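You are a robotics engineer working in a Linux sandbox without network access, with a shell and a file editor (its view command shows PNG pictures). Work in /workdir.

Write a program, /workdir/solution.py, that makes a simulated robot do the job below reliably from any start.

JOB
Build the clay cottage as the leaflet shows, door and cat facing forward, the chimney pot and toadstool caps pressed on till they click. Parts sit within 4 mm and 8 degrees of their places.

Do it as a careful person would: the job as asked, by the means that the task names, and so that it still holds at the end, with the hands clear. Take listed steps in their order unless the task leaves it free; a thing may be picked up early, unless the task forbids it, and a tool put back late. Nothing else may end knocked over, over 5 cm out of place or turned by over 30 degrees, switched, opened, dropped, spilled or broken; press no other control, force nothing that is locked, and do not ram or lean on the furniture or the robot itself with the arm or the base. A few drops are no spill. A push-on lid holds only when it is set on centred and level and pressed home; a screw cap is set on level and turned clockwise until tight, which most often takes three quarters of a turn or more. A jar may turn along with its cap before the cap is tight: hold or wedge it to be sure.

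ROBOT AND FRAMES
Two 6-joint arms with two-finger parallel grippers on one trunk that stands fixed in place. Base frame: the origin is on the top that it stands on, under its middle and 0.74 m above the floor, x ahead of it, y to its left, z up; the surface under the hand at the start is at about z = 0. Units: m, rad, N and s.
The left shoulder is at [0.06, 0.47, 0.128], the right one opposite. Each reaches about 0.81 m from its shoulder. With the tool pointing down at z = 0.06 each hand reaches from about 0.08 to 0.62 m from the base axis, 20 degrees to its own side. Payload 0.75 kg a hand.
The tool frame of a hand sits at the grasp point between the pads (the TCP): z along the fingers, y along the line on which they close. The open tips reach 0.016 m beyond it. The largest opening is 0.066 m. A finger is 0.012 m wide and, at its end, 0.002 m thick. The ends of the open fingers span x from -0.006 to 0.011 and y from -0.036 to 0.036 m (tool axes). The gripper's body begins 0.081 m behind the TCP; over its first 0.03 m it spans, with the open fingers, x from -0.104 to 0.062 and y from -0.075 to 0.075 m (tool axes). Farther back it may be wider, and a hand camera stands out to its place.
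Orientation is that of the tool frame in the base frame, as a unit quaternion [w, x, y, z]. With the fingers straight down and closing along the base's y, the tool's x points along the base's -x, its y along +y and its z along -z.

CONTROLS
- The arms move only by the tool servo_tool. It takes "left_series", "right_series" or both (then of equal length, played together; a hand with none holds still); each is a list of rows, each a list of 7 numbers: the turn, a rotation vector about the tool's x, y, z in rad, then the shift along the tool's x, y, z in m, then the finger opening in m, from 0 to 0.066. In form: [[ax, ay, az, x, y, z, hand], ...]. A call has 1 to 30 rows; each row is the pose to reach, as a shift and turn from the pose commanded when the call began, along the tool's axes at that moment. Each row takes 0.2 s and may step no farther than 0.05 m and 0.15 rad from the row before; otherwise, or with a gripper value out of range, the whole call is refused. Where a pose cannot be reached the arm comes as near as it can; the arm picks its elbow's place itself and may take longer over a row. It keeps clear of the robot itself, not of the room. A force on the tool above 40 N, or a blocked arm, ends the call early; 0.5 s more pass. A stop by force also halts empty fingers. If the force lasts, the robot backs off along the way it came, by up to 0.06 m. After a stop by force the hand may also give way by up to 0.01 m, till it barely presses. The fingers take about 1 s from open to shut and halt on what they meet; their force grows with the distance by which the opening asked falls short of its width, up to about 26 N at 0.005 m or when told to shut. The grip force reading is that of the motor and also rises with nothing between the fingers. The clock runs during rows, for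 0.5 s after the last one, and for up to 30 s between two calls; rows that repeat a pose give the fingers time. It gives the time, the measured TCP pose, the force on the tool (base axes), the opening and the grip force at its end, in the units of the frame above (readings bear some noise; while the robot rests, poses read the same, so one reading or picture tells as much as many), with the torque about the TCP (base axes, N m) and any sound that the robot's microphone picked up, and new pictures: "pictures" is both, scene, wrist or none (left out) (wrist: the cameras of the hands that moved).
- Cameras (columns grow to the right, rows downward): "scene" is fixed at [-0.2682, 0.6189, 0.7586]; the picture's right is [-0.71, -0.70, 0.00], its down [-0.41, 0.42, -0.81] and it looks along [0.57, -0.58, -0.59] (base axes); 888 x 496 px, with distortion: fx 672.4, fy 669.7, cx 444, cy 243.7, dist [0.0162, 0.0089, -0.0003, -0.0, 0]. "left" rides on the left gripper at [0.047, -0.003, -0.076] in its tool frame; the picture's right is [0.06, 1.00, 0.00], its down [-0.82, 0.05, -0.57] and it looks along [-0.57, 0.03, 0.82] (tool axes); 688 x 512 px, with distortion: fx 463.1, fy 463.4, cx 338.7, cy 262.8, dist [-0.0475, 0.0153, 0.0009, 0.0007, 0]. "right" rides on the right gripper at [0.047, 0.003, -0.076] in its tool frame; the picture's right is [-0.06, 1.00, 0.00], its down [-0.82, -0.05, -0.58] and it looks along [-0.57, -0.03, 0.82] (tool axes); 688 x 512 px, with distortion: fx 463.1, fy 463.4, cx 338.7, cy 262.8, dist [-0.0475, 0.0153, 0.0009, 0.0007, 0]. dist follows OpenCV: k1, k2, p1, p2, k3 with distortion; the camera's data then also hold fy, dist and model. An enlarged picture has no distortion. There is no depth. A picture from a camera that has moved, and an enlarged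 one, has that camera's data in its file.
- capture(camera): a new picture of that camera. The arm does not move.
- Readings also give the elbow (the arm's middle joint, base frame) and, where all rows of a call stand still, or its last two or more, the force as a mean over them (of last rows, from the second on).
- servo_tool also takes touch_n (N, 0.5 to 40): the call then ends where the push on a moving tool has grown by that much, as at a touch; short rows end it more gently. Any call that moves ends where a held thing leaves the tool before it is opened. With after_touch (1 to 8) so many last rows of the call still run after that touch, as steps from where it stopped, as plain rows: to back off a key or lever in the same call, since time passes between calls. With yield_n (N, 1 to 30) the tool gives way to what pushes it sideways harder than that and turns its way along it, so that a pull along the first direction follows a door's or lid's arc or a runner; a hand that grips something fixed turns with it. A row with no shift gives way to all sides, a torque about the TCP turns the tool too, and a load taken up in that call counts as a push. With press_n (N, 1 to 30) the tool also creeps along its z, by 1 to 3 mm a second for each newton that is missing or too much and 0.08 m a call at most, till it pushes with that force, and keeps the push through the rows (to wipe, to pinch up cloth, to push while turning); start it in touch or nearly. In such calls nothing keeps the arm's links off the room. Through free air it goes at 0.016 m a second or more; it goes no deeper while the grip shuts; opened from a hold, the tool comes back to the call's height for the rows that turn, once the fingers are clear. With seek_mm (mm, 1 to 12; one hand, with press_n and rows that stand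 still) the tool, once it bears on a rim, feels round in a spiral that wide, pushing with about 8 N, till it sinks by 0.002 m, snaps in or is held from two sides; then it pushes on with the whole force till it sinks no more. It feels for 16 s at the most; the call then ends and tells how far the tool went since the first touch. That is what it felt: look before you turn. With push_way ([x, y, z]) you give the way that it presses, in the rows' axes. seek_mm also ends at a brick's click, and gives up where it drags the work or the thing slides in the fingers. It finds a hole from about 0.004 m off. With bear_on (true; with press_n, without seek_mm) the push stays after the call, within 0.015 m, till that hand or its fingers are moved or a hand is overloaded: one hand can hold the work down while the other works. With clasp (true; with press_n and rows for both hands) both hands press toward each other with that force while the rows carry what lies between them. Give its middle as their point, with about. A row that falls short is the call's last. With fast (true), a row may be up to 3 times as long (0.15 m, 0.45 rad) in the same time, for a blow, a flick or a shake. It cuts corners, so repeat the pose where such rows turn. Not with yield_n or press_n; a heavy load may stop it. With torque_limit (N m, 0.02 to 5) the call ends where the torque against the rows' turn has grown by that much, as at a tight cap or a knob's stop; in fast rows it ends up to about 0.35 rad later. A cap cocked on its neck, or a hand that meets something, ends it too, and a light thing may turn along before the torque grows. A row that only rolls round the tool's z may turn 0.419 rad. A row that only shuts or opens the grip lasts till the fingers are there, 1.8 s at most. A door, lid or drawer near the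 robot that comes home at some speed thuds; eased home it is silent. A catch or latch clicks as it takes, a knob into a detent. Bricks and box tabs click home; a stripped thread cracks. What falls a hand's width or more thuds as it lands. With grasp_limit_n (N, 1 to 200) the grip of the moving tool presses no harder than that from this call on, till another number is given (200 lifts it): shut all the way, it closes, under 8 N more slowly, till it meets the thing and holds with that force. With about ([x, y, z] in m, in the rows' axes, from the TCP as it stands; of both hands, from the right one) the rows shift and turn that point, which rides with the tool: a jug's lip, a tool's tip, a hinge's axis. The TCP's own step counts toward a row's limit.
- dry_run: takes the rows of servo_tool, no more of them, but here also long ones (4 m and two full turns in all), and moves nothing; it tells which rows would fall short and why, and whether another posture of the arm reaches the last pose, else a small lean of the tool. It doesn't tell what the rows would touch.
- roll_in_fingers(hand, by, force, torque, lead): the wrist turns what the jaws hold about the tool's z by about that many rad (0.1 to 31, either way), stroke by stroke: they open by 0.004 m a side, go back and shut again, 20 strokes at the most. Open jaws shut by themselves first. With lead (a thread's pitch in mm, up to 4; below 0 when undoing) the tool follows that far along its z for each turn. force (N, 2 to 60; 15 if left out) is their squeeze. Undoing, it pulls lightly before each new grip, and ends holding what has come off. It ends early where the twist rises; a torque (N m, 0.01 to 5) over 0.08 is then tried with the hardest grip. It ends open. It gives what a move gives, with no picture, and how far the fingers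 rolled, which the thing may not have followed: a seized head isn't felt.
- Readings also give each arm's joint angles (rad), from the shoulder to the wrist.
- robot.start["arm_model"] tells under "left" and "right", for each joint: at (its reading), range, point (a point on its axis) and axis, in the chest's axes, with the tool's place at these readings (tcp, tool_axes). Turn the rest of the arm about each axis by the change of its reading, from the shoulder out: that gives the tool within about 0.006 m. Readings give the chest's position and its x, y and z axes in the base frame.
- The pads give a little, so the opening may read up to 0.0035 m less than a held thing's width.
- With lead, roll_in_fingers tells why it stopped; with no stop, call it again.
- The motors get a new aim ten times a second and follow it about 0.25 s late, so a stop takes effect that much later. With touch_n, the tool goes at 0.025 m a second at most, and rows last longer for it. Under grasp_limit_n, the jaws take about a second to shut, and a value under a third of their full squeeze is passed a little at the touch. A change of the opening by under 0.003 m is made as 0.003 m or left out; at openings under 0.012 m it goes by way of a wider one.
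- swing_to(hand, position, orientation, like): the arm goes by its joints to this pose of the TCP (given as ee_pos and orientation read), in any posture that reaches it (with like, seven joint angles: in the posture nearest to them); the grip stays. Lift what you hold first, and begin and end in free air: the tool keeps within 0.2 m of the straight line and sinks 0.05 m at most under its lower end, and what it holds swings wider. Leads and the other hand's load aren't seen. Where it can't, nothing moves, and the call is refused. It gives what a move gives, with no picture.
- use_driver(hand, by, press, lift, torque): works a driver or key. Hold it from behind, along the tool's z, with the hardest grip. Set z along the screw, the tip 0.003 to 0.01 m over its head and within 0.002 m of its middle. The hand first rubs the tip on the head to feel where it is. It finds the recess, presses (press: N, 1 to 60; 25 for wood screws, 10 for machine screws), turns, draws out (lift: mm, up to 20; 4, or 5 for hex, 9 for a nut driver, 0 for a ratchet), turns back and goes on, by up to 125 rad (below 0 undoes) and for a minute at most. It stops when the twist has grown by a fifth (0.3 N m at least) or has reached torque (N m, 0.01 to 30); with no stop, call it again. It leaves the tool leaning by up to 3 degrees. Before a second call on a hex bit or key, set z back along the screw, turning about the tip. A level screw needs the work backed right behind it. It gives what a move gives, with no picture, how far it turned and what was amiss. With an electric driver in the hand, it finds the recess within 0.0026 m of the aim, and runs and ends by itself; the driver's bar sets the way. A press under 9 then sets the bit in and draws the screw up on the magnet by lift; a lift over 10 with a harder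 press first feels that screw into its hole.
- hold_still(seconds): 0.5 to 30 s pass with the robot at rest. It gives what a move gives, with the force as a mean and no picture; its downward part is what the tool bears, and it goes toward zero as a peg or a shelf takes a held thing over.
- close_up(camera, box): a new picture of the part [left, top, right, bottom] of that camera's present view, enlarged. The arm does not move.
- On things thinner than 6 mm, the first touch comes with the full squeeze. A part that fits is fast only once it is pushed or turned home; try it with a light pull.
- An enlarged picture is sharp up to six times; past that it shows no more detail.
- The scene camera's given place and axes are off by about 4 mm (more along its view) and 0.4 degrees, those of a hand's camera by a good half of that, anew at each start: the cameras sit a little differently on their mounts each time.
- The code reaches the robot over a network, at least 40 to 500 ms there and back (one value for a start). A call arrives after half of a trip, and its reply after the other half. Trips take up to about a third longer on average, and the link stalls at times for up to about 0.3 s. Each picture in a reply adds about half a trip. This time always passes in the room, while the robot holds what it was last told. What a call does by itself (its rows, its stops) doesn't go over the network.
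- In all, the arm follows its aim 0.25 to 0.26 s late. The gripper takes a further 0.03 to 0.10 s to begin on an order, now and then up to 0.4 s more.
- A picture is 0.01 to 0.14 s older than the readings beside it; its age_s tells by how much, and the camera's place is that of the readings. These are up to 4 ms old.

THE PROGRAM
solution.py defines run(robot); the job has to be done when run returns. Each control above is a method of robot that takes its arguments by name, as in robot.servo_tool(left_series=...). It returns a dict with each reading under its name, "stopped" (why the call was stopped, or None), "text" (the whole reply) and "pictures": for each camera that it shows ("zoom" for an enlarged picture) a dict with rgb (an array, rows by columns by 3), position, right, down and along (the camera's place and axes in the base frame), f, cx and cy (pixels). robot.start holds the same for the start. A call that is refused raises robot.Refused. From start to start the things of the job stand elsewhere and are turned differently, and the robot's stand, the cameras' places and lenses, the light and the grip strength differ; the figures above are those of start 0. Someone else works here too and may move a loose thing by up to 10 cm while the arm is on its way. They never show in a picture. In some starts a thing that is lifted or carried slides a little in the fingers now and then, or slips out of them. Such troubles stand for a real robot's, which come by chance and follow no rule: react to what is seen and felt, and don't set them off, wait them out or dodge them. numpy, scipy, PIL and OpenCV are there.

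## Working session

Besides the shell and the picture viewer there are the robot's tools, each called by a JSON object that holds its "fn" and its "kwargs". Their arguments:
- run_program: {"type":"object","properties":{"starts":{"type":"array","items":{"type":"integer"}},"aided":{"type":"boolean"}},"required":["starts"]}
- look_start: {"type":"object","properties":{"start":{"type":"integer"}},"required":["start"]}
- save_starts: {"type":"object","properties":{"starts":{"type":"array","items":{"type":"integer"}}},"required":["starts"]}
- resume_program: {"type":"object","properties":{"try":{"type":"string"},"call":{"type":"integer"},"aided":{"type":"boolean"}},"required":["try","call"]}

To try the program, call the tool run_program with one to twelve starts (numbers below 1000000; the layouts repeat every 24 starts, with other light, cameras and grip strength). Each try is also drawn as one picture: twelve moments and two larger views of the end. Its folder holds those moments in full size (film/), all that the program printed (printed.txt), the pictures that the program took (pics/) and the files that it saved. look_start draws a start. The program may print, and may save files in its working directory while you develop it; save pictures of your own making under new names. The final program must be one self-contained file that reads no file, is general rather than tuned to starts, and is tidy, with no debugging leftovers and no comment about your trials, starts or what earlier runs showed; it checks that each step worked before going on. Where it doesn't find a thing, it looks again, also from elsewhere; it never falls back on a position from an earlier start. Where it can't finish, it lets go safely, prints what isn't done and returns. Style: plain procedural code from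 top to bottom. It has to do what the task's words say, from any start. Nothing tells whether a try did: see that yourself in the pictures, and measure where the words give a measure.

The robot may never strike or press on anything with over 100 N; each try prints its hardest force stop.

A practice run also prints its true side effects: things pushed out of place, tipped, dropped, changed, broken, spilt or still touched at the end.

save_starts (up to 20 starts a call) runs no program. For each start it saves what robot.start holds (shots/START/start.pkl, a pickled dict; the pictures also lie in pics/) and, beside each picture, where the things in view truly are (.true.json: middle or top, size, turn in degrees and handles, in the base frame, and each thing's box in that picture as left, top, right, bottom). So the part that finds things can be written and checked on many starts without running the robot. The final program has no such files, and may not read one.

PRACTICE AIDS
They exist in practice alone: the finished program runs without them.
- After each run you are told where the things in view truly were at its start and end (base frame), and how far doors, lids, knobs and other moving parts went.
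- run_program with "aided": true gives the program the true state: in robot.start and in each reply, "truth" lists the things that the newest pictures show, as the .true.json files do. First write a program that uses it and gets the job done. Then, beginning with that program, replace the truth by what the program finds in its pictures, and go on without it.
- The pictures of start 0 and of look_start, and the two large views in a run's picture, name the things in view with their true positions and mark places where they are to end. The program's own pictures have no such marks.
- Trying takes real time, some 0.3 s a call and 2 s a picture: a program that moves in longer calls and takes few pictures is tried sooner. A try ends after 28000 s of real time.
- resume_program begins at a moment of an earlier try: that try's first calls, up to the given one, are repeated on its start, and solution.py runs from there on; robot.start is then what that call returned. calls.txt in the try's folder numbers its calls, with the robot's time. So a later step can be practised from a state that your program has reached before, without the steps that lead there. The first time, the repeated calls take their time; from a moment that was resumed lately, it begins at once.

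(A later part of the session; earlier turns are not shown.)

```bash
cd /workdir && cat src/5_world.py
```

```text
# ---------------------------------------------------------------- the things on the table

WORK_AREA = np.array([[-0.12, -0.62], [0.66, 0.42]])
CAMERA_SCATTER = spread(0.5, 0.5, 0.5, 0.15, 0.15, 0.15)  # of a calibrated camera from one pose to the next
SEATED = spread(1, 1, 1, 1.5, 1.5, 1.5)  # of a part about its seat
GOOD_FIT = 0.27
STORES = ("rack", "stand")


def pose_of(thing):
    return thing.local if thing.holder is None else pose_of(thing.holder) @ thing.local


def middle_of(thing):
    return apply(pose_of(thing), thing.kind.centre)


def the(bench, name):
    return next(thing for thing in bench.things if thing.name == name)


def base_of(thing):
    """The thing on the table that carries this one."""
    return thing if thing.holder is None else base_of(thing.holder)


def family(bench, thing):
    """A thing and all that it holds."""
    return [thing] + [member for part in bench.things if part.holder is thing for member in family(bench, part)]


def new_thing(bench, name, local, holder=None, seat=None):
    thing = Record(name=name, kind=KINDS[name], holder=holder, local=local, seat=seat, cov=SEATED, lost=False)
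    bench.things.append(thing)
    return thing


def empty_sockets(bench, thing):
    filled = [id(part.seat) for part in bench.things if part.holder is thing]
    return [place for place in thing.kind.sockets if id(place) not in filled]


def shape_of(bench, thing):
    """Its solids and the mouths of its empty holes."""
    return thing.kind.solids + [place.mouth for place in empty_sockets(bench, thing) if place.mouth]


def placed(body, pose):
    return Record(**{**vars(body), "points": apply(pose, body.points), "centre": apply(pose, body.centre),
                     "planes": body.planes @ inv(pose), "sides": body.sides @ inv(pose)})


def assembly(bench, thing):
    """The shape of a thing with all that it holds."""
    return shape_of(bench, thing) + [placed(body, part.local) for part in bench.things if part.holder is thing for body in assembly(bench, part)]


def stocked(name):
    """The solids of a thing as it comes: the rack and the stand are full."""
    solids = list(KINDS[name].solids)
    for place in KINDS[name].sockets:
        parts = KINDS[place.holds].solids if place.holds and name in STORES else []
        solids += [placed(body, place.seat) for body in parts] or ([place.mouth] if place.mouth else [])
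    return solids


def in_front(bench, view, *ignored):
    """Poses in the camera's frame and solids of all that might hide a thing."""
    hands = [(inv(view.pose) @ arm.local, fingers(arm.opening) + GRIPPER_BODY) for arm in bench.arms.values()
             if arm is not view.arm and not arm.parked]
    return hands + [(inv(view.pose) @ pose_of(thing), thing.kind.solids) for thing in bench.things
                    if not thing.lost and not any(thing is other for other in ignored)]


def colour_map(view, colour):
    if "tones" not in view.maps:
        view.maps["tones"] = tone(view, cv2.GaussianBlur(view.rgb, (0, 0), 1.0).clip(0))
    if colour not in view.maps:
        view.maps[colour] = likeness(view.maps["tones"], colour).astype(np.float32)
    return view.maps[colour]


def patches(view, free, name):
    """Places on the table under the patches that have the colour and about the size of such a thing."""
    sort = KINDS[name]
    mask = cv2.morphologyEx(((colour_map(view, sort.colour) > 0.5) * free).astype(np.uint8), cv2.MORPH_OPEN, np.ones((3, 3)))
    _, _, stats, centres = cv2.connectedComponentsWithStats(cv2.morphologyEx(mask, cv2.MORPH_CLOSE, np.ones((5, 5))))
    sizes, places = np.sort(np.ptp(sort.points, axis=0)), []
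    for area, centre in zip(stats[1:, cv2.CC_STAT_AREA], centres[1:]):
        ray = view.pose[:3, :3] @ np.r_[(centre - view.centre) / view.focal, 1]
        depth = (sort.centre[2] - view.pose[2, 3]) / min(ray[2], -1e-3)
        place, area = view.pose[:3, 3] + ray * depth, area * (depth / view.focal) ** 2
        least = 0.04 * sizes[1] * sizes[2] if sort.radius > 0.06 else 0.3 * sizes[0] * sizes[1]
        if least < area < 2 * sizes[1] * sizes[2] and np.all((place[:2] > WORK_AREA[0]) & (place[:2] < WORK_AREA[1])):
            places.append((area, place[:2]))
    return [place for _, place in sorted(places, key=lambda item: -item[0])[:6]]


def slide(view, free, solids, pose, reach, pitch):
    """Slides a shape over the table to where its colours lie inside its outline and not outside."""
    seen, steps = inv(view.pose) @ pose, np.arange(-reach, reach + pitch / 2, pitch)
    scale = view.focal / max(apply(seen, solids[0].centre)[2], 0.05)
    line = outline(view, seen, solids, spacing=max(5.0, solids[0].radius * scale / 12), whole=True)
    grid = np.array([(x, y, 0) for x in steps for y in steps])
    offsets, worth = (grid @ view.pose[:3, :3]).astype(np.float32), np.zeros(len(grid))
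    for colour in set(line.colours) & set(COLOURS) - {"cream"}:
        k = (line.colours == colour) & ~line.inner
        if k.any():
            image = np.dstack([colour_map(view, colour), free])
            inside, outside = [sample(image, project(view, offsets[:, None] + apply(seen, points).astype(np.float32)), cv2.BORDER_CONSTANT)
                               for points in (line.points[k] + side * max(2.0, 0.8 * pitch * scale) * line.outward[k] for side in (-1, 1))]
            worth += np.sum((inside[..., 0] - outside[..., 0] - 0.15) * inside[..., 1] * outside[..., 1], 1)
    return worth.max() / max(len(line.points), 1), moved(pose, grid[worth.argmax()])


def resting_poses(name, fallen):
    """The ways in which a thing may rest on the table, with its middle over the origin."""
    sort = KINDS[name]
    leans = [turn("y", np.pi / 2)] if name == "pot" and not fallen else [np.eye(4)]
    if fallen:
        leans += [turn("y", np.pi / 2)] if sort.symmetry == 0 else [turn("x", np.pi / 2), turn("x", -np.pi / 2)]
    poses = []
    for lean in leans:
        middle = apply(lean, sort.centre)
        rest = moved(lean, -np.r_[middle[:2], apply(lean, sort.points)[:, 2].min()])
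        headings = 1 if sort.symmetry == 0 and lean[2, 2] ** 2 > 0.5 else 36 if sort.radius > 0.06 else 18
        poses += [turn("z", 2 * np.pi * k / headings) @ rest for k in range(headings)]
    return poses


def doubt(view, pose, sliding, turning, camera=CAMERA_SCATTER):
    """The covariance of a pose as seen, for a thing that may be so many mm and degrees off on the table."""
    upright = frame(pose[:3, :3].T) @ shift()
    return carried(spread(sliding, sliding, 0.6, 0.3, 0.3, turning), upright) + carried(camera, inv(pose) @ view.pose)


def search(bench, view, name, solids, fallen=False, camera=CAMERA_SCATTER):
    """All that looks like such a thing in a picture, apart from the things already known."""
    sort, others = KINDS[name], in_front(bench, view)
    free, found = uncovered(view, others, 3), []
    for place in patches(view, free, name):
        reach = sort.radius * (1 if sort.radius > 0.06 else 0.4)
        rough = [slide(view, free, solids, moved(rest, np.r_[place, 0]), reach, reach / (12 if sort.radius > 0.06 else 4))
                 for rest in resting_poses(name, fallen)]
        tried, fits = [], []
        for worth, pose in sorted(rough, key=lambda item: -item[0]):
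            if worth > 0.04 and len(tried) < 4 and all(np.trace(pose[:3, :3].T @ other[:3, :3]) < 2.7 for other in tried):
                tried.append(pose)
                pose = max((slide(view, free, solids, pose @ turn("z", k * 3.3 * DEG), reach / 6, reach / 30) for k in (-1, 0, 1)),
                           key=lambda item: item[0])[1] if sort.radius > 0.06 else pose
                fits.append(track(view, inv(view.pose) @ pose, solids, doubt(view, pose, 2.5, 3 if sort.radius > 0.06 else 8, camera), others))
        fits = [fit for fit in fits if fit and fit.score > GOOD_FIT and fit.share > 0.15]
        found += sorted(fits, key=lambda fit: -fit.score * fit.count ** 0.5)[:1]
    return found


def on_table(pose, sort):
    """The nearest pose in which the thing rests squarely on the table."""
    axis = np.argmax(abs(pose[2, :3]))
    up = pose[:3, axis] * np.sign(pose[2, axis])
    rotation = Rotation.from_rotvec(np.cross(up, UP)).as_matrix() @ pose[:3, :3]
    if sort.symmetry == 0 and axis < 2:
        rotation = (turn("z", np.arctan2(pose[1, 2], pose[0, 2])) @ turn("y", np.pi / 2))[:3, :3]
    middle = apply(pose, sort.centre) - rotation @ sort.centre
    return frame(rotation, np.r_[middle[:2], -(sort.points @ rotation[2]).min()])


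def calibrate(bench, sightings):
    """Fits the arms' joint offsets, the cameras' mounts and the things' places to the sightings."""
    things = list({id(seen.thing): seen.thing for seen in sightings}.values())
    column = {id(owner): 12 * k for k, owner in enumerate(bench.arms.values())}
    column.update({id(thing): 24 + 3 * k for k, thing in enumerate(things)})
    for tolerance in (30, 10, 4, 3, 3):
        normal, pull = np.eye(24 + 3 * len(things)), np.zeros(24 + 3 * len(things))
        for arm in bench.arms.values():
            k = column[id(arm)]
            normal[k:k + 6, k:k + 6], pull[k:k + 6] = np.eye(6) / 0.03 ** 2, -arm.offsets / 0.03 ** 2
            normal[k + 6:k + 12, k + 6:k + 12] = inv(arm.mount_cov)
            pull[k + 6:k + 12] = -inv(arm.mount_cov) @ untwist(inv(arm.first_mount) @ arm.mount)
        for seen in sightings:
            arm, pose = seen.view.arm, seen.thing.local
            tool = forward(arm.side, seen.view.q + arm.offsets)
            expected = inv(tool @ arm.mount) @ pose
            effect = np.c_[-adjoint(inv(pose) @ shift(*tool[:3, 3])) @ jacobian(arm.side, seen.view.q + arm.offsets),
                           -adjoint(inv(expected)), adjoint(frame(pose[:3, :3].T))[:, [0, 1, 5]]]
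            keep = inv(np.eye(6) + seen.fit.info @ carried(CAMERA_SCATTER, inv(expected)))
            miss = untwist(inv(seen.fit.seen) @ expected)
            info, force = keep @ seen.fit.info, keep @ (seen.fit.pull - seen.fit.info @ miss)
            seen.misfit = np.sqrt(max(miss @ info @ miss, 0))
            weight = 1 / (1 + (seen.misfit / tolerance) ** 2)
            columns = np.r_[column[id(arm)] + np.arange(12), column[id(seen.thing)] + np.arange(3)]
            normal[np.ix_(columns, columns)] += weight * effect.T @ info @ effect
            pull[columns] += weight * effect.T @ force
        step = np.linalg.solve(normal, pull)
        for arm in bench.arms.values():
            k = column[id(arm)]
            arm.offsets, arm.mount = arm.offsets + step[k:k + 6], arm.mount @ twist(step[k + 6:k + 12])
            arm.local, arm.cov = forward(arm.side, arm.q + arm.offsets), inv(normal)[k:k + 12, k:k + 12]
        for thing in things:
            x, y, heading = step[column[id(thing)]:][:3]
            thing.local = frame(turn("z", heading)[:3, :3] @ thing.local[:3, :3], thing.local[:3, 3] + [x, y, 0])


def calibrate_mount(arm, view):
    """The fingertips show where the camera really sits on the hand."""
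    seen, whole = inv(arm.mount), Record(**{**vars(view), "free": np.ones_like(view.free)})
    whole.free[330:] = 0
    fit = track(whole, seen, fingers(arm.opening)[:2], carried(spread(2.5, 2.5, 3, 0.2, 0.2, 0.2), arm.mount))
    arm.mount_cov = spread(2.5, 2.5, 3, 0.2, 0.2, 0.2)
    if fit and fit.score > GOOD_FIT:
        arm.mount, arm.mount_cov = inv(fit.seen), carried(fit.cov + spread(0.3, 0.2, 0.3, 0, 0, 0), fit.seen)
    arm.first_mount, arm.cov = arm.mount, np.diag(np.r_[np.full(6, 0.025 ** 2), np.diag(arm.mount_cov)])


def camera_doubt(view):
    """Brings a picture's pose up to date with the calibration, and tells how uncertain it still is."""
    arm = view.arm
    tool = forward(arm.side, view.q + arm.offsets)
    view.pose = tool @ arm.mount
    effect = np.c_[adjoint(inv(view.pose) @ shift(*tool[:3, 3])) @ jacobian(arm.side, view.q + arm.offsets), np.eye(6)]
    return effect @ arm.cov @ effect.T + CAMERA_SCATTER


def take_stock(bench, views, name, count, sightings):
    """Finds so many things of a kind in the pictures, and adds all sightings of them."""
    fits = []
    for view in sorted(views, key=lambda view: -colour_map(view, KINDS[name].colour).sum()):
        fits += [(view, fit) for fit in search(bench, view, name, stocked(name), camera=camera_doubt(view))]
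        if count == 1 and any(fit.score > 0.42 and fit.share > 0.5 for _, fit in fits):
            break
    for view, fit in sorted(fits, key=lambda item: -item[1].score * item[1].share ** 0.5):
        pose = on_table(view.pose @ fit.seen, KINDS[name])
        known = [thing for thing in bench.things if thing.name == name]
        if len(known) < count and all(norm(thing.local[:2, 3] - pose[:2, 3]) > 0.03 for thing in known):
            thing = new_thing(bench, name, pose)
            sightings.append(Record(view=view, thing=thing, fit=fit))
            for other in sorted(views, key=lambda other: (other.arm is not view.arm, norm(other.pose[:3, 3] - view.pose[:3, 3])))[1:]:
                calibrate(bench, sightings)
                cov = camera_doubt(other)
                again = track(other, inv(other.pose) @ thing.local, stocked(name), doubt(other, thing.local, 2, 1, cov), in_front(bench, other, thing))
                if again and again.score > GOOD_FIT and again.share > 0.15:
                    sightings.append(Record(view=other, thing=thing, fit=again))
            for place in thing.kind.sockets if name in STORES else ():
                if place.holds:
                    new_thing(bench, place.holds, place.seat, thing, place)
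    for view in views:
        view.maps.pop(KINDS[name].colour, None)


def locate(bench, view, thing, sliding=2.0, turning=1.5):
    """Fits a thing that stands on the table to a picture, if need be with all that it holds; None if too little shows."""
    pose, members = on_table(thing.local, thing.kind), family(bench, thing)
    guess, cov = inv(view.pose) @ pose, doubt(view, pose, sliding, turning)
    fit = track(view, guess, shape_of(bench, thing), cov, in_front(bench, view, thing))
    fits = [fit] if fit and fit.count > 60 else []
    if len(members) > 1 and not (fits and fit.score > 0.45):
        fit = track(view, guess, assembly(bench, thing), cov, in_front(bench, view, *members))
    fits += [fit] if fit and fit.count > 30 else []
    return max(fits, key=lambda fit: fit.score, default=None)


def good(fit):
    return fit is not None and fit.score > GOOD_FIT


def observe_part(bench, view, part):
    """Brings the pose of a part in its holder up to date from a picture; returns the fit, or None."""
    cov = part.cov + (spread(1.5, 1.5, 0.3, 0.2, 0.2, 2) if part.name == "roof" else spread(0.3, 0.3, 0.3, 0.2, 0.2, 0.2))
    fit = track(view, inv(view.pose) @ pose_of(part), part.kind.solids, cov, in_front(bench, view, part), 3.0)
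    if fit and fit.score > GOOD_FIT:
        part.local, part.cov = inv(pose_of(part.holder)) @ view.pose @ fit.seen, fit.cov
        return fit
    return None


def observe_load(bench, view, loose=1.0):
    """Brings the pose of the held part in the fingers up to date from a picture; returns the fit, or None."""
    arm, part = view.arm, view.arm.load
    cov = carried(spread(*np.multiply(loose, (1.0, 0.3, 1.0, 1.0, 3.0, 1.0))), inv(part.local) @ shift(*PINCH))
    whole = Record(**{**vars(view), "free": np.ones_like(view.free)})
    others = in_front(bench, view, part) + [(inv(arm.mount), fingers(arm.opening))]
    fit = track(whole, inv(arm.mount) @ part.local, part.kind.solids, cov, others, 3.0)
    if fit and fit.score > GOOD_FIT:
        part.local = arm.mount @ fit.seen
        return fit
    return None
```

```bash
cd /workdir && cat src/6_plans.py src/8_job.py
```

```text
# ---------------------------------------------------------------- grips and free ways

def grips(height, width, headings, tilts, cost=0.0, at=(0, 0)):
    """Ways to hold a part: the tool's pose in the part's frame, with the fingertips at this height."""
    return [Record(width=width * MM, cost=cost + (tilt / 25) ** 2,
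                   tool=shift(at[0] * MM, at[1] * MM, height * MM) @ turn("z", heading * DEG) @ turn("y", np.pi - tilt * DEG) @ shift(*-PINCH))
            for heading in headings for tilt in tilts]


TAKING_GAP, LEAVING_GAP = 0.012, 0.008  # how much wider than a part the fingers open
EASY_CARRY = 12
TILTS = (0, -10, 10, -20, 20, -30, 30)
GRIPS = {
    "light": grips(13.5, 38, [0], TILTS[:5]),
    "log": grips(46, 14, [0], TILTS),
    "wall": grips(59, 6, [0], TILTS),
    "door": grips(59, 6, [0, 180], TILTS),
    "roof": grips(46, 12, [0, 180], TILTS, at=(1, 0)),
    "pot": grips(13, 17, [0], (-75, -65, -55, -45, 45, 55, 65, 75), -4) + grips(13, 17, [0], (-110, -90, 90, 110), -7) + grips(13, 17, [0], TILTS[:3]),
    "stem": grips(25, 14, [0], TILTS),
    "cap": grips(2.5, 32, [0], TILTS[:5]),
    "cat": grips(20, 19, [90, 270], TILTS, at=(0, -0.8)),
    "fence": grips(29, 43.7, [90], TILTS + (-40, 40)),
}

ROBOT_SKIN = skin([solid(rod(0, 0, 0, 38, 50), "finger"), solid(rod(0, 0, 38, 85, 38), "finger"),
                   solid(np.vstack([ring(0, 0, 60, 27), ring(-110, 0, 480, 27)]), "finger")]
                  + [solid(rod(60, y, low, high, radius), "finger")
                     for y in (-470, 470) for low, high, radius in ((0, 22, 108), (22, 85, 72), (85, 170, 55))], 0.012)
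HAND_SKIN = skin(fingers(WIDE_OPEN) + GRIPPER_BODY, 0.015)


def obstacles(bench, *ignored):
    """Points on all that the hand must stay clear of."""
    return np.vstack([ROBOT_SKIN] + [apply(pose_of(thing), thing.kind.skin) for thing in bench.things
                                     if not thing.lost and not any(thing is other for other in ignored)])


def other_arm(bench, arm):
    return bench.arms["left" if arm.side == "right" else "right"]


def around_arm(bench, arm):
    """The obstacles for a hand on its way, among them the other hand."""
    return np.vstack([obstacles(bench, arm.load), apply(other_arm(bench, arm).local, HAND_SKIN)])


def hand_shape(opening, load=None):
    """The solids of the hand, each with the room that it needs beyond that of the fingertips."""
    solids = [(body, np.eye(4), room * MM) for body, room in zip(fingers(opening) + GRIPPER_BODY, (0, 0, 2, 2, 2, 2, 3, 3, 3, 6))]
    return solids + [(body, load.local, 0) for body in (load.kind.solids if load else []) if not body.flat]


def clearance(tool, shape, points):
    """About how far the hand is from the table and the points, up to 30 mm."""
    least = 0.03
    points = apply(inv(tool), points[np.sum((points - apply(tool, -0.07 * UP)) ** 2, 1) < 0.22 ** 2])
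    for body, pose, room in shape:
        least = min(least, apply(tool @ pose, body.points)[:, 2].min() + 0.003 - room)
        near = points[np.sum((points - apply(pose, body.centre)) ** 2, 1) < (body.radius + 0.03) ** 2]
        if len(near):
            least = min(least, (apply(inv(pose), near) @ body.planes[:, :3].T + body.planes[:, 3]).max(1).min() - room)
    return least


def stance_cost(arm, tool, shape, points, leeway=0.0):
    """How awkward it is to work with the tool at this pose, and to come and go."""
    if abs(tool[2, 1]) > 0.12 or tool[2, 2] > 0.01:
        return np.inf
    poses = [tool, tool @ shift(z=-0.02), tool @ shift(z=-0.05), moved(tool, 0.02 * UP), moved(tool, 0.05 * UP)]
    angles = [inverse(arm.side, pose) for pose in poses + [moved(tool, min(0.1, 0.19 - tool[2, 3]) * UP)]]
    room = min(joint_room(q - arm.offsets) for q in angles)
    if room < 0.06 or np.ptp(angles, axis=0).max() > 1:
        return np.inf
    gap = min(clearance(pose, shape, points) for pose in poses) - leeway
    return np.inf if gap < 0.0015 else 0.012 / gap + 0.35 / room + 0.05 * angles[0][5] ** 2


def variants(sort, round_count=24):
    """The turns about its own axis that leave a part as it was."""
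    count = sort.symmetry or round_count
    return [turn("z", 2 * np.pi * k / count) for k in range(count)]


def best_stance(arm, sort, pose, tool, shape, points, leeway=0.0):
    """The cost and the equivalent pose of the part at which a grip is least awkward."""
    return min(((stance_cost(arm, pose @ spin @ tool, shape, points, leeway), pose @ spin) for spin in variants(sort)), key=lambda item: item[0])


def seat_pose(holder, place):
    """Where a part comes to rest when it is put in a place."""
    return place.seat if holder is None else moved(pose_of(holder) @ place.seat, place.tight * UP)


def standoff(arm, poses, shape, points):
    """The first of these poses that is well clear of everything, or else the last that the arm reaches."""
    poses = [pose for pose in poses if joint_room(inverse(arm.side, pose) - arm.offsets) > 0.03] or poses[:1]
    return next((pose for pose in poses if clearance(pose, shape, points) > 0.012), poses[-1])


def stances(part, pose, options, points, gap):
    """The cost and the part's equivalent pose for each pair of arm and grip that can work at a pose."""
    found = []
    for arm, grip in options:
        if norm(pose[:3, 3] - SHOULDER[arm.side]) < 0.8:
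            cost, spun = best_stance(arm, part.kind, pose, grip.tool, hand_shape(grip.width + gap), points)
            found += [Record(arm=arm, grip=grip, cost=cost, spin=inv(pose) @ spun)] if cost < np.inf else []
    return found


def best_carry(part, known, pose, points, gap):
    """The cheapest of the stances known for one end of a carry, counting its other end at this pose too."""
    carries = [Record(**{**vars(one), "cost": one.grip.cost + one.cost + other.cost})
               for one in known for other in stances(part, pose, [(one.arm, one.grip)], points, gap)]
    return min(carries, key=lambda carry: carry.cost, default=None)


def stopovers(bench, part, points):
    """Free places where a part can wait for another grip or hand, the handiest first: holders and sockets."""
    rack, stops = the(bench, "rack"), []
    for store in (thing for thing in bench.things if thing.name in STORES):
        fitting = ("door", "wall") if part.name in ("door", "wall", "fence") else (part.name,)
        stops += [(store, place) for place in empty_sockets(bench, store) if place.holds in fitting]
    if part.name in ("door", "wall", "fence", "log"):
        return stops
    spots = [(None, np.array([x, y, 0])) for x in np.arange(0.10, 0.46, 0.015) for y in np.arange(-0.36, 0.14, 0.015)]
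    spots += [(rack, np.array([0, y, 0.016])) for y in (-0.08, -0.06, -0.04) if part.name == "roof"]
    needed, ranked = norm(part.kind.points[:, :2], axis=1).max() + 0.012, []
    for holder, spot in spots:
        position = apply(pose_of(holder), spot) if holder else spot
        room = norm(points[(points[:, 2] > position[2] + 0.005) & (points[:, 2] < 0.2), :2] - position[:2], axis=1).min() - needed
        reach = max(norm(position[:2] - shoulder[:2]) for shoulder in SHOULDER.values())
        ranked += [(reach - min(room, 0.03), position, holder, spot)] if room > 0 else []
    chosen, rests = [], resting_poses(part.name, False)
    for _, position, holder, spot in sorted(ranked, key=lambda item: item[0]):
        if len(chosen) < 8 and all(norm(position - other) > 0.035 for other in chosen):
            chosen.append(position)
            stops += [(holder, Record(seat=moved(rest, spot), depth=0, tight=0)) for rest in rests]
    return stops


def plan_step(bench, part, holder, place):
    """The next carry of a part toward its place: straight there, or to a stopover."""
    points, options = obstacles(bench, part), list(product(bench.arms.values(), GRIPS[part.name]))
    taking = stances(part, pose_of(part), options, points, TAKING_GAP)
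    direct = best_carry(part, taking, seat_pose(holder, place), points, LEAVING_GAP)
    best = (direct.cost, direct, holder, place) if direct else (np.inf, None, None, None)
    if best[0] > EASY_CARRY:
        leaving = stances(part, seat_pose(holder, place), options, points, LEAVING_GAP)
        for tried, (store, stop) in enumerate(stopovers(bench, part, points)):
            if best[0] < EASY_CARRY + tried / 2 and tried >= 6:
                break
            second = best_carry(part, leaving, seat_pose(store, stop), points, TAKING_GAP)
            first = second and best_carry(part, taking, seat_pose(store, stop), points, LEAVING_GAP)
            if first and first.cost + second.cost + 2 < best[0]:
                best = (first.cost + second.cost + 2, first, store, stop)
    if best[1] is None:
        raise Trouble("no hand can carry the " + part.name + " to its place")
    return best[1:]


def travel(bench, arm, goal):
    """Takes the hand to a pose in free air, over the things that are in the way."""
    shape, points = hand_shape(arm.asked if not arm.load else arm.opening, arm.load), around_arm(bench, arm)
    ends = [inverse(arm.side, pose) for pose in (arm.local, goal)]
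    margin = min(0.018, *[clearance(pose, shape, points) - 0.002 for pose in (arm.local, goal)])
    ways = [[]]
    for height in (0.10, 0.13, 0.16, 0.19, 0.22, 0.26, 0.30):
        raised = [inverse(arm.side, moved(pose, (height - pose[2, 3]) * UP)) for pose in (arm.local, goal) if pose[2, 3] < height - 0.01]
        ways.append([np.clip(q, JOINT_LOW + 0.06, JOINT_HIGH - 0.06) for q in raised])
    ways += [way[:1] + [np.array([(ends[0][0] + ends[1][0]) / 2, -0.35, 1.75, 0, 1.7, (ends[0][5] + ends[1][5]) / 2])] + way[1:] for way in ways[3:]]
    for way in ways:
        legs = list(zip([ends[0]] + way, way + [ends[1]]))
        steps = [(a + (b - a) * part, min(k + part, len(legs) - k - part)) for k, (a, b) in enumerate(legs)
                 for part in np.linspace(0, 1, int(np.abs(b - a).max() / 0.05) + 3)]
        if all(clearance(forward(arm.side, q), shape, points) > margin for q, _ in steps):
            try:
                for _, q in legs:
                    swing(bench, arm, forward(arm.side, q))
                arm.parked = False
                return
            except bench.robot.Refused:
                continue
    raise Trouble("there is no free way for the " + arm.side + " hand")


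# ---------------------------------------------------------------- the job

LEAFLET = ["light"] + ["log"] * 4 + ["door"] + ["wall"] * 3 + ["roof", "pot"] + ["stem"] * 2 + ["cap"] * 2 + ["cat"] + ["fence"] * 2


def next_place(bench, name):
    """A holder and an empty socket of the cottage that takes such a part."""
    return next((holder, place) for holder in family(bench, the(bench, "lawn")) for place in empty_sockets(bench, holder) if place.holds == name)


def next_part(bench, name):
    parts = [thing for thing in bench.things if thing.name == name and base_of(thing).name != "lawn"]
    return min(parts, key=lambda part: norm(middle_of(part) - SHOULDER["right"]))


def make_safe(bench):
    """After a trouble: notes what has left the fingers, and lifts the hands off the work."""
    for arm in bench.arms.values():
        if arm.load:
            set_fingers(bench, arm, 0)
            notice_loss(arm)
        if not arm.load and arm.asked == 0:
            set_fingers(bench, arm, arm.opening + TAKING_GAP)
        if arm.local[2, 3] < 0.17:
            glide(bench, arm, moved(arm.local, 0.045 * UP), 0.008, free=False)


def bring(bench, part, holder, place):
    """Carries a part to its place, by way of stopovers if need be, and tries again after troubles."""
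    misfits = 0
    for _ in range(12):
        try:
            for thing in bench.things:
                if thing.lost and thing.holder is None:
                    find(bench, thing)
            if any(arm.load is part for arm in bench.arms.values()):
                goals = [(holder, place)][misfits:] + stopovers(bench, part, obstacles(bench, part))
                store, stop = next((goal for goal in goals if spin_for(bench, part, *goal) is not None), goals[0])
            else:
                plan, store, stop = plan_step(bench, part, holder, place)
                if part.name == "roof" and stop is place:
                    scout(bench, plan.arm, holder, place)
                pick(bench, part, plan)
            misfits = int(not put(bench, part, store, stop))
            if part.seat is place and part.holder is holder:
                return
        except Trouble as trouble:
            print("Trying again, because", trouble)
            make_safe(bench)
    raise Trouble("the " + part.name + " could not be fitted")


def fit_part(bench, name):
    part, (holder, place) = next_part(bench, name), next_place(bench, name)
    bring(bench, part, holder, place)
    if place.tight and not any(press(bench, part) for _ in range(3)):
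        raise Trouble("the " + name + " does not click")


def offset(part):
    """How far a part is from its place: the distance of its middle, and the angle."""
    wrong = min((untwist(shift(*-part.kind.centre) @ inv(part.seat.seat @ spin) @ part.local @ shift(*part.kind.centre))
                 for spin in variants(part.kind, 360)), key=lambda step: norm(step[3:]))
    return norm(wrong[:3]), norm(wrong[3:])


def inspect(bench, arounds):
    """Looks the cottage over from some sides; returns the parts that are out of place or were not seen."""
    arm, lawn = bench.arms["right"], the(bench, "lawn")
    park(bench, other_arm(bench, arm))
    parts, fits = family(bench, lawn)[1:], []
    for around in arounds:
        view = look_at(bench, arm, middle_of(lawn) + 0.03 * UP, 0.3, around)
        update_base(bench, view, lawn)
        fits += [(part, observe_part(bench, view, part)) for part in parts]
    print("inspect", [(part.name, round(offset(part)[0] * 1000, 1), round(offset(part)[1] / DEG, 1), [fit and round(fit.score, 2) for other, fit in fits if other is part]) for part in parts])
```

```bash
cd /workdir && cat src/7_handling.py dev/devrun.py dev/tools.py dev/ed.py
```

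```text
# ---------------------------------------------------------------- taking stock

KIT = {"lawn": 1, "rack": 1, "stand": 1, "roof": 1, "leaflet": 1, "cap": 2, "cat": 1, "pot": 1, "light": 1, "stem": 2}
# Where each camera looks to see its side of the table: x, y, distance, heading and tilt.
SURVEY = {
    "left": [(0.43, 0.22, 0.36, -10, -5), (0.40, 0.02, 0.36, -45, 0), (0.24, 0.08, 0.30, -110, -10),
             (0.10, 0.16, 0.34, -70, -20), (0.24, 0.10, 0.28, -20, 5)],
    "right": [(0.42, -0.46, 0.36, 0, -15), (0.38, -0.31, 0.34, 50, -15), (0.22, -0.42, 0.32, -15, -20), (0.18, -0.31, 0.30, 70, -10),
              (0.05, -0.24, 0.34, 120, -15), (0.23, -0.13, 0.32, 100, 5), (0.22, 0.03, 0.34, 65, 10), (0.28, -0.17, 0.30, 10, -20),
              (0.44, -0.14, 0.36, 45, 0)],
}


def viewpoint(arm, target, distance, heading, tilt):
    """The pose of the tool from which its camera sees a point just above the gap between the fingers."""
    tool = pointing((0, 0, 0), heading, tilt)
    return moved(tool, target - apply(tool @ arm.mount, np.array([0, -0.14, 1]) * distance))


def park(bench, arm):
    if not arm.parked:
        travel(bench, arm, pointing((0.28, SHOULDER[arm.side][1], 0.26)))
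        arm.parked = True


def look_at(bench, arm, target, distance=0.3, around=0):
    """A picture of a point, taken from about so many degrees round from the arm's own side."""
    bearing = np.arctan2(*(target - SHOULDER[arm.side])[1::-1])
    shape, points = hand_shape(WIDE_OPEN, arm.load), around_arm(bench, arm)
    options = product(range(-120, 121, 20), range(-20, 50, 10))
    for heading, tilt in sorted(options, key=lambda option: abs(option[0] - around) / 2 + abs(option[1] + 10)):
        tool = viewpoint(arm, target, distance, bearing + heading * DEG, tilt * DEG)
        if joint_room(inverse(arm.side, tool) - arm.offsets) > 0.1 and clearance(tool, shape, points) > 0.025:
            travel(bench, arm, tool)
            return snap(bench, arm)
    raise Trouble("the " + arm.side + " camera cannot look there")


def missing(bench):
    return [name for name, count in KIT.items() if sum(thing.name == name for thing in bench.things) < count]


def survey(bench):
    views, sightings = [], []
    for side, arm in bench.arms.items():
        calibrate_mount(arm, view_of(arm, bench.robot.start["pictures"][side]))
        for x, y, distance, heading, tilt in SURVEY[side]:
            swing(bench, arm, viewpoint(arm, np.array([x, y, 0]), distance, heading * DEG, tilt * DEG))
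            views.append(snap(bench, arm))
        swing(bench, arm, pointing((0.28, SHOULDER[side][1], 0.26)))
    for name, count in KIT.items():
        take_stock(bench, views, name, count, sightings)
    for around, side in product((70, -70), ("right", "left")):
        for x, y, *_ in SURVEY[side]:
            if missing(bench):
                park(bench, other_arm(bench, bench.arms[side]))
                views.append(look_at(bench, bench.arms[side], np.array([x, y, 0]), 0.3, around))
                for name in missing(bench):
                    take_stock(bench, views[-1:], name, KIT[name], sightings)
    if set(missing(bench)) - {"leaflet"}:
        raise Trouble("not found: " + ", ".join(missing(bench)))
    calibrate(bench, sightings)


def find(bench, thing):
    """Looks for a thing that is not where it was: first around that place, then all over the table."""
    last, members = middle_of(thing) * [1, 1, 0], family(bench, thing)
    solids = assembly(bench, thing)
    thing.holder, thing.local, thing.seat = None, pose_of(thing), None
    for member in members:
        member.lost = True
    near = "left" if last[1] > 0.08 else "right"
    looks = [(near, last, around) for around in (0, 70, -70)]
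    looks += [(side, np.array([x, y, 0]), 0) for side in SURVEY for x, y, *_ in SURVEY[side]]
    for side, target, around in looks:
        arm = bench.arms[side]
        park(bench, other_arm(bench, arm))
        fits = [(view, fit) for view in [look_at(bench, arm, target, 0.34, around)] for fit in search(bench, view, thing.name, solids)]
        if fits:
            view, fit = max(fits, key=lambda item: item[1].score)
            thing.local = on_table(view.pose @ fit.seen, thing.kind)
            for member in members:
                member.lost = False
            return
    raise Trouble("the " + thing.name + " is nowhere to be seen")


# ---------------------------------------------------------------- picking and placing

PRESSING = {"pot": (0.0252, 0.013), "cap": (0.0168, 0.006)}  # the height at which the fingertips bear, and their opening
OTHER_WAYS = {  # turns about its middle after which a part looks much the same from afar
    "pot": [turn("x", np.pi)], "cat": [turn("z", k * np.pi / 2) for k in (1, 2, 3)], "roof": [turn("z", np.pi)]}


def check_way_round(bench, view, part):
    """Turns a loose part's pose round if it then suits a close picture better."""
    poses = [part.local @ shift(*part.kind.centre) @ flip @ shift(*-part.kind.centre) for flip in [np.eye(4)] + OTHER_WAYS[part.name]]
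    fits = [track(view, inv(view.pose) @ pose, part.kind.solids, doubt(view, pose, 1.5, 6), in_front(bench, view, part), 3.0) for pose in poses]
    part.local = view.pose @ max(filter(None, fits), key=lambda fit: fit.score).seen


def notice_loss(arm):
    """Tells whether the load has left the fingers; if so, it is lost somewhere below them."""
    part = arm.load
    if arm.opening > part.width - 0.004:
        return False
    part.holder, part.local, part.lost, arm.load = None, pose_of(part), True, None
    return True


def check_load(bench, view):
    """Makes sure that the part is still in the fingers, and sees how it lies in them."""
    name = view.arm.load.name
    if notice_loss(view.arm):
        raise Trouble("the " + name + " is not in the fingers")
    if not (observe_load(bench, view) or observe_load(bench, view, 4)):
        raise Trouble("the " + name + " has shifted in the fingers")


def update_base(bench, view, base):
    """Brings a thing on the table up to date from a picture, which has to show it about where it was."""
    fit = locate(bench, view, base)
    if not good(fit):
        fit = locate(bench, view, base, 7, 6)
    if not good(fit):
        base.lost = base.name not in STORES
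        raise Trouble("the " + base.name + " is not where it was")
    base.local = view.pose @ fit.seen


def witness(bench, arm, base):
    """Has the other hand's camera check that a thing which this hand's load hides is still in its place."""
    view = look_at(bench, other_arm(bench, arm), middle_of(base), 0.33)
    fit = locate(bench, view, base, 3, 2)
    if not good(fit) or norm(apply(view.pose @ fit.seen, base.kind.centre) - middle_of(base)) > 0.006:
        base.lost = base.name not in STORES
        raise Trouble("the " + base.name + " is not where it was")


def sight(bench, arm, thing):
    """Takes a picture and brings the load, a thing and what carries that thing up to date."""
    view = snap(bench, arm)
    if arm.load:
        check_load(bench, view)
    if thing is None:
        return
    base = base_of(thing)
    if arm.load and arm.load.name == "roof":
        if base.name == "lawn":
            witness(bench, arm, base)
        return
    update_base(bench, view, base)
    for part in family(bench, base)[1:]:
        if part is thing or part is thing.holder or part.name == "roof":
            observe_part(bench, view, part)
    if thing is base and thing.name in OTHER_WAYS:
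        check_way_round(bench, view, thing)


def scout(bench, arm, holder, place):
    """Looks at a place with the empty hand that is going to bring a part there."""
    park(bench, other_arm(bench, arm))
    set_fingers(bench, arm, WIDE_OPEN)
    update_base(bench, look_at(bench, arm, seat_pose(holder, place)[:3, 3] - 0.04 * UP, 0.23), base_of(holder))


def miss(arm, goal, point):
    """Where a point of the tool is, as against its place when the tool is at the goal."""
    return apply(arm.local, point) - apply(goal, point)


def pick(bench, part, plan):
    arm, grip = plan.arm, plan.grip
    park(bench, other_arm(bench, arm))
    if arm.asked < WIDE_OPEN:
        set_fingers(bench, arm, WIDE_OPEN)
    planned = pose_of(part) @ plan.spin @ grip.tool
    travel(bench, arm, standoff(arm, [planned @ shift(z=-back) for back in np.arange(0.04, 0.12, 0.01)], hand_shape(WIDE_OPEN), obstacles(bench)))
    sight(bench, arm, part)
    spin = min(variants(part.kind, 360), key=lambda spin: norm((pose_of(part) @ spin @ grip.tool - planned)[:3, :3]))
    tool = pose_of(part) @ spin @ grip.tool
    if norm(untwist(inv(planned) @ tool) / [0.012, 0.012, 0.012, 0.3, 0.3, 0.3]) > 1:
        raise Trouble("the " + part.name + " lies otherwise than expected")
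    set_fingers(bench, arm, grip.width + TAKING_GAP)
    glide(bench, arm, tool @ shift(z=-0.028))
    for _ in range(3):
        glide(bench, arm, tool @ shift(z=-0.012), 0.008)
        glide(bench, arm, tool, 0.004)
        if norm(miss(arm, tool, PINCH)) < 0.0014:
            break
    if norm(miss(arm, tool, PINCH)) > 0.003:
        raise Trouble("something keeps the fingers from the " + part.name)
    set_fingers(bench, arm, 0)
    if abs(arm.opening + 0.001 - grip.width) > 0.003:
        raise Trouble("the fingers have missed the " + part.name)
    depth = part.seat.depth if part.seat else 0
    local = moved(inv(grip.tool), -(tool[:3, :3].T @ miss(arm, tool, PINCH)) * [1, 0, 1])
    part.holder, part.local, part.seat, part.width, arm.load = arm, local, None, grip.width, part
    glide(bench, arm, moved(arm.local, (depth + 0.008) * UP), 0.005, free=False)
    glide(bench, arm, moved(arm.local, 0.025 * UP))
    sight(bench, arm, None)


def lower(bench, arm, over, place):
    """One try at lowering the held part from just above its place until it is in; tells whether it is."""
    foot = arm.load.local[:3, 3]
    for again in range(4):
        for height in (0.011, 0.0055, 0.002)[not again:]:
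            glide(bench, arm, over(height), 0.002)
        if norm(miss(arm, over(0), foot)[:2]) < 0.0008 + 0.0001 * again or not place.depth:
            break
    for depth in (0.0035, 0.006, 0.0085, 0.0105, 0.012):
        depth = min(depth, place.depth + 0.001)
        glide(bench, arm, over(-depth), 0.0013, free=False)
        reached = -miss(arm, over(0), foot)[2]
        if reached > place.depth - (0.0017 if place.depth else 0.004):
            return True
        if depth - reached > 0.0028:
            break
    return False


def let_go(bench, arm, part):
    """Opens the fingers a little, draws them back and opens them wide."""
    arm.load = None
    set_fingers(bench, arm, part.width + LEAVING_GAP)
    glide(bench, arm, arm.local @ shift(z=-0.015), 0.005, free=False)
    glide(bench, arm, arm.local @ shift(z=-0.035))
    set_fingers(bench, arm, WIDE_OPEN)


def spin_for(bench, part, holder, place):
    """The turn about its axis with which the held part goes best into a place, or None if the hand cannot put it there."""
    seat, shape = seat_pose(holder, place), hand_shape(part.width + LEAVING_GAP)
    cost, pose = best_stance(part.holder, part.kind, seat, inv(part.local), shape, obstacles(bench, part), -0.002)
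    return inv(seat) @ pose if cost < np.inf else None


def put(bench, part, holder, place):
    """Lines the held part up over a place by sight, lowers it in and lets go; tells whether it went in."""
    arm, spin = part.holder, spin_for(bench, part, holder, place)
    if spin is None:
        raise Trouble("the " + part.name + " cannot be put there as it is held")

    def over(height):
        return moved(seat_pose(holder, place) @ spin, (place.depth + height) * UP) @ inv(part.local)

    def height():
        return miss(arm, over(0), part.local[:3, 3])[2]

    park(bench, other_arm(bench, arm))
    hovers = [over(height) for height in np.arange(0.04, 0.1, 0.01)]
    travel(bench, arm, standoff(arm, hovers, hand_shape(arm.opening, part), obstacles(bench, part)))
    sight(bench, arm, holder)
    glide(bench, arm, over(height() - 0.007), 0.004)
    glide(bench, arm, over(0.011), 0.008)
    for _ in range(4):
        sight(bench, arm, holder)
        if lower(bench, arm, over, place):
            if place.depth:
                part.holder, part.local, part.seat, part.cov = holder, moved(place.seat, place.tight * UP) @ spin, place, SEATED
            else:
                part.holder, part.local = None, seat_pose(holder, place) @ spin
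            let_go(bench, arm, part)
            sight(bench, arm, part)
            return True
        glide(bench, arm, moved(arm.local, (0.012 - height()) * UP), 0.004, free=False)
    glide(bench, arm, hovers[0], 0.008)
    return False


def press(bench, part):
    """Presses a part down with the fingertips, harder and harder; tells whether it clicked."""
    height, opening = PRESSING[part.name]
    options = list(product(bench.arms.values(), grips(height / MM, opening / MM, [0], TILTS)))
    plan = min(stances(part, pose_of(part), options, obstacles(bench, part), 0), key=lambda plan: plan.cost + 3 * plan.grip.cost)
    arm, tool = plan.arm, pose_of(part) @ plan.spin @ plan.grip.tool
    park(bench, other_arm(bench, arm))
    travel(bench, arm, moved(tool, 0.04 * UP))
    sight(bench, arm, part)
    set_fingers(bench, arm, opening)
    tool = moved(tool, apply(pose_of(part), height * UP) - apply(tool, PINCH))
    for gap in (0.02, 0.009, 0.003):
        glide(bench, arm, moved(tool, gap * UP), gap / 2)
    glide(bench, arm, moved(tool, -0.0015 * UP), 0.0015, free=False)
    start, lever = inverse(arm.side, arm.aim), jacobian(arm.side, arm.q)
    for force in range(3, 43, 3):
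        start = start - np.linalg.solve(lever, np.r_[0.6 * miss(arm, tool, PINCH)[:2].clip(-0.001, 0.001), 0, 0, 0, 0]) * (force < 16)
        reply = play(bench, arm, [forward(arm.side, start - lever[2] / STIFFNESS * (force - rest)) for rest in (2, 1, 0, 0)])
        clicked = any(word in str(reply.get("heard")) for word in ("snap", "click"))
        if clicked or reply[arm.side + "_wrist_force"][2] > 34:
            break
    play(bench, arm, [forward(arm.side, start - lever[2] / STIFFNESS * force * k / 6) for k in range(5, -1, -1)])
    glide(bench, arm, moved(arm.local, 0.04 * UP), 0.008, free=False)
    set_fingers(bench, arm, WIDE_OPEN)
    if clicked:
        part.local, part.cov = moved(part.local, -part.seat.tight * UP), SEATED
    sight(bench, arm, part)
    return clicked
import os; os.environ['OMP_NUM_THREADS']=os.environ['OPENBLAS_NUM_THREADS']='1'
import sys; sys.path.insert(0,'/workdir/dev')
from tools import *
cv2.setNumThreads(1)
def go(robot,state=None,names=None):
    b=resume(robot,state) if state else mkbench(robot)
    instrument(b)
    try:
        if not state:
            C.survey(b); say('survey',[(t.name,mm(middle_of(t))[:2].round().tolist(),round(heading(t.local))) for t in b.things if t.holder is None])
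        lawn=named(b,'lawn')[0]; done=len(C.family(b,lawn))-1
        for name in (names or C.LEAFLET[done:]):
            C.fit_part(b,name)
        C.inspect(b,(-60,60))
        for a in b.arms.values(): C.park(b,a)
    except Trouble as e: print('GAVE UP',e)
    finally:
        flush(b); pickle.dump(b.robot.calls,open('calls.pkl','wb')); print('calls',len(b.robot.calls),'clock',b.robot.last['clock'])
import sys,pickle,glob,json,time; sys.path.insert(0,'/workdir/dev')
import cottage as C
from cottage import *
np.set_printoptions(linewidth=220,precision=2,suppress=True)
def draw(view,items,scale=1,box=None,others=()):
    im=np.clip(view.rgb,0,255).astype(np.uint8)[:,:,::-1].copy(); x0,y0=(box or (0,0))[:2]
    if box: im=im[box[1]:box[3],box[0]:box[2]]
    im=cv2.resize(im,None,fx=scale,fy=scale,interpolation=cv2.INTER_CUBIC if scale>1 else cv2.INTER_AREA)
    for i,(X,m) in enumerate(items):
        o=outline(view,X,m,[it for j,it in enumerate(items) if j!=i]+list(others),spacing=5/scale)
        for u,s in zip((project(view,apply(X,o.points))-[x0,y0]+.5)*scale-.5,o.inner): cv2.circle(im,tuple(np.int32(u.clip(-1e4,1e4)*16)),10,(255,255,0) if s else (255,0,255),-1,cv2.LINE_AA,4)
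    return im
def overlay(bench,view,scale=1,box=None): return draw(view,[(inv(view.pose)@pose_of(t),shape_of(bench,t)) for t in bench.things],scale,box)
def sheet(ims,cols,path='/workdir/v/a.png'):
    H,W=max(i.shape[0] for i in ims),max(i.shape[1] for i in ims); ims=[np.pad(i,((0,H-i.shape[0]),(0,W-i.shape[1]),(0,0))) for i in ims]
    while len(ims)%cols: ims.append(ims[0]*0)
    cv2.imwrite(path,np.vstack([np.hstack(ims[i:i+cols]) for i in range(0,len(ims),cols)]))
def heading(p): return np.degrees(np.arctan2(p[1,0],p[0,0]) if abs(p[2,2])>.7 else np.arctan2(p[1,2],p[0,2]))
def truth(start):
    out={}
    for f in glob.glob(f'/workdir/shots/{start%24}/pics/*.true.json'):
        for t in json.load(open(f))['things']: out[(t['name'],tuple(t['centre']))]=t
    return list(out.values())
class Log:
    """robot proxy: records calls"""
    def __init__(s,r): s.r=r; s.start=r.start; s.Refused=r.Refused; s.calls=[]; s.last=r.start; s.base=0
    def __getattr__(s,n):
        f=getattr(s.r,n)
        def g(**k):
            r=f(**k); s.calls.append((n,k,{a:b for a,b in r.items() if a!='pictures'}))
            if 'clock' in r: s.last=r
            if r.get('stopped'): say('   STOPPED #%d'%(len(s.calls)+s.base),n,r['stopped'],r.get('heard'))
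            return r
        return g
def mkbench(robot):
    b=Record(robot=Log(robot),arms={s:new_arm(s,robot.start) for s in('left','right')},things=[]); note(b,robot.start); return b
def save(bench,path):
    pickle.dump((bench.arms,bench.things,len(bench.robot.calls)),open(path,'wb'))
def mm(x): return (np.asarray(x)*1000).round(2)
def named(b,n): return [t for t in b.things if t.name==n]
# ---- dev logging: wraps module functions
import functools,os
LOG=[]; PICS=[]
def say(*a):
    with open('log.txt','a') as f: print(*a,file=f)
def fs(f): return 'None' if not f else 's%.2f n%d sh%.2f st%.1f'%(f.score,f.count,f.share,f.stray)
def wrap(name,after=None,before=None):
    f=getattr(C,name); f=getattr(f,'orig',f)
    def g(*a,**k):
        x=before(*a,**k) if before else None
        r=f(*a,**k)
        if after: after(r,x,*a,**k)
        return r
    g.orig=f; setattr(C,name,g); globals()[name]=g
def dpose(a,b):
    d=untwist(inv(a)@b); return '%s %s'%((d[:3]*1e3).round(1),np.degrees(d[3:]).round(1))
def instrument(b,pics=True):
    os.makedirs('ov',exist_ok=True); os.makedirs('st',exist_ok=True); n=lambda: len(b.robot.calls)+b.robot.base
    wrap('locate',lambda r,x,bench,view,t,*a: say('    obs',t.name,fs(r),r and dpose(t.local,view.pose@r.seen),a or ''))
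    wrap('observe_part',lambda r,x,bench,view,t: say('    part',t.name,fs(r),dpose(x,t.local)),lambda bench,view,t:t.local.copy())
    wrap('observe_load',lambda r,x,bench,view,*a: say('    load',view.arm.load.name,fs(r),dpose(x,view.arm.load.local),'w%.1f'%(view.arm.opening*1e3),a or ''),lambda bench,view,*a:view.arm.load.local.copy())
    wrap('check_way_round',lambda r,x,bench,view,t: say('    way',t.name,dpose(x,t.local)),lambda bench,view,t:t.local.copy())
    def gl(r,x,bench,arm,goal,stride=.02,free=True,**k):
        p=arm.load.local[:3,3] if arm.load else PINCH
        say('      glide #%d'%n(),'free' if free else 'TOUCH','by',(1e3*(apply(goal,p)-apply(x,p))).round(1),'miss',(1e3*miss(arm,goal,p)).round(1),'F',r[arm.side+'_wrist_force'],r['stopped'] or '')
    wrap('glide',gl,lambda bench,arm,*a,**k:arm.local.copy())
    def sn(r,x,bench,arm):
        r.n=n(); say('   snap #%d'%r.n,arm.side); flush(b); PICS.append(r)
    wrap('snap',sn)
    wrap('plan_step',lambda r,x,bench,part,*a: say(' plan',part.name,r[0].arm.side,'cost %.1f'%r[0].cost,'grip',np.degrees(np.arccos(-r[0].grip.tool[2,2])).round(),'to',r[1] and r[1].name,mm(r[2].seat[:3,3]),'cpu %.1f'%(time.process_time()-x)),lambda *a:time.process_time())
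    for name in ('pick','put','press','find'): wrap(name,None,lambda bench,part,*a,name=name: say('  %s %s #%d t=%.0f'%(name,part.name,n(),b.robot.last['clock'])))
    wrap('lower',lambda r,x,*a: say('   lower',r))
    def br(bench,part,*a): flush(b); save(b,'st/%d.pkl'%n()); say('BRING',part.name,'#%d'%n())
    wrap('bring',None,br)
    def pl(r,x,bench,arm,aims,**k):
        extra=[l for l in r['text'].split('\n') if any(w in l.lower() for w in('click','thud','sound','heard','short','crack','slip'))]
        if extra: say('      TEXT #%d'%n(),extra)
        if sys._getframe(2).f_code.co_name=='press': say('      push #%d'%n(),mm(apply(arm.local,PINCH)),r[arm.side+'_wrist_force'],r[arm.side+'_moment'],r['stopped'] or '')
    wrap('play',pl)
    sight0=C.sight
    def sg(*a):
        try: return sight0(*a)
        finally: flush(b)
    C.sight=sg
def flush(b):
    while PICS:
        v=PICS.pop()
        if b.things:
            cv2.imwrite('ov/%d.jpg'%v.n,draw(v,[(inv(v.pose)@pose_of(t),shape_of(b,t)) for t in b.things if not t.lost]))
            dump((Record(**{**vars(v),'maps':{},'rgb':v.rgb.clip(0,255).astype(np.uint8),'free':v.free.astype(np.uint8)}),b.arms,b.things),'ov/%d.pkl'%v.n)
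class P(pickle.Pickler):
    def persistent_id(s,o): return IDS.get(id(o))
class U(pickle.Unpickler):
    def persistent_load(s,k): return KINDS[k[0]] if len(k)==1 else KINDS[k[0]].sockets[k[1]]
IDS={id(k):(n,) for n,k in KINDS.items()}; IDS.update({id(s):(n,i) for n,k in KINDS.items() for i,s in enumerate(k.sockets)})
def dump(o,path):
    with open(path,'wb') as f: P(f).dump(o)
def load(path): return U(open(path,'rb')).load()
def save(bench,path): dump((bench.arms,bench.things),path)
def resume(robot,path):
    arms,things=load(path)
    for a in arms.values(): a.parked=getattr(a,'parked',False); a.trim=a.trim if a.trim.ndim==1 else np.zeros(6)
    b=Record(robot=Log(robot),arms=arms,things=things); b.robot.base=int(os.path.basename(path)[:-4]); return b
def loadview(path):
    v,arms,things=load(path); v.rgb=v.rgb.astype(np.float32); v.free=v.free.astype(np.float32)
    for a in arms.values(): a.parked=getattr(a,'parked',False)
    return Record(arms=arms,things=things),v
def sub(path,a,b,cnt=1):
    path='/workdir/src/'+[f for f in __import__('os').listdir('/workdir/src') if f.startswith(str(path))][0]
    s=open(path).read(); assert a in s,(path,a); open(path,'w').write(s.replace(a,b,cnt))
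def redef(path,name,text):
    import re
    path='/workdir/src/'+[f for f in __import__('os').listdir('/workdir/src') if f.startswith(str(path))][0]
    s=open(path).read(); a=s.index('def '+name+'('); m=re.search(r'\n\n\n(?=\S)|\n*\Z',s[a:]); 
    open(path,'w').write(s[:a]+text.strip('\n')+s[a+m.start():])
```

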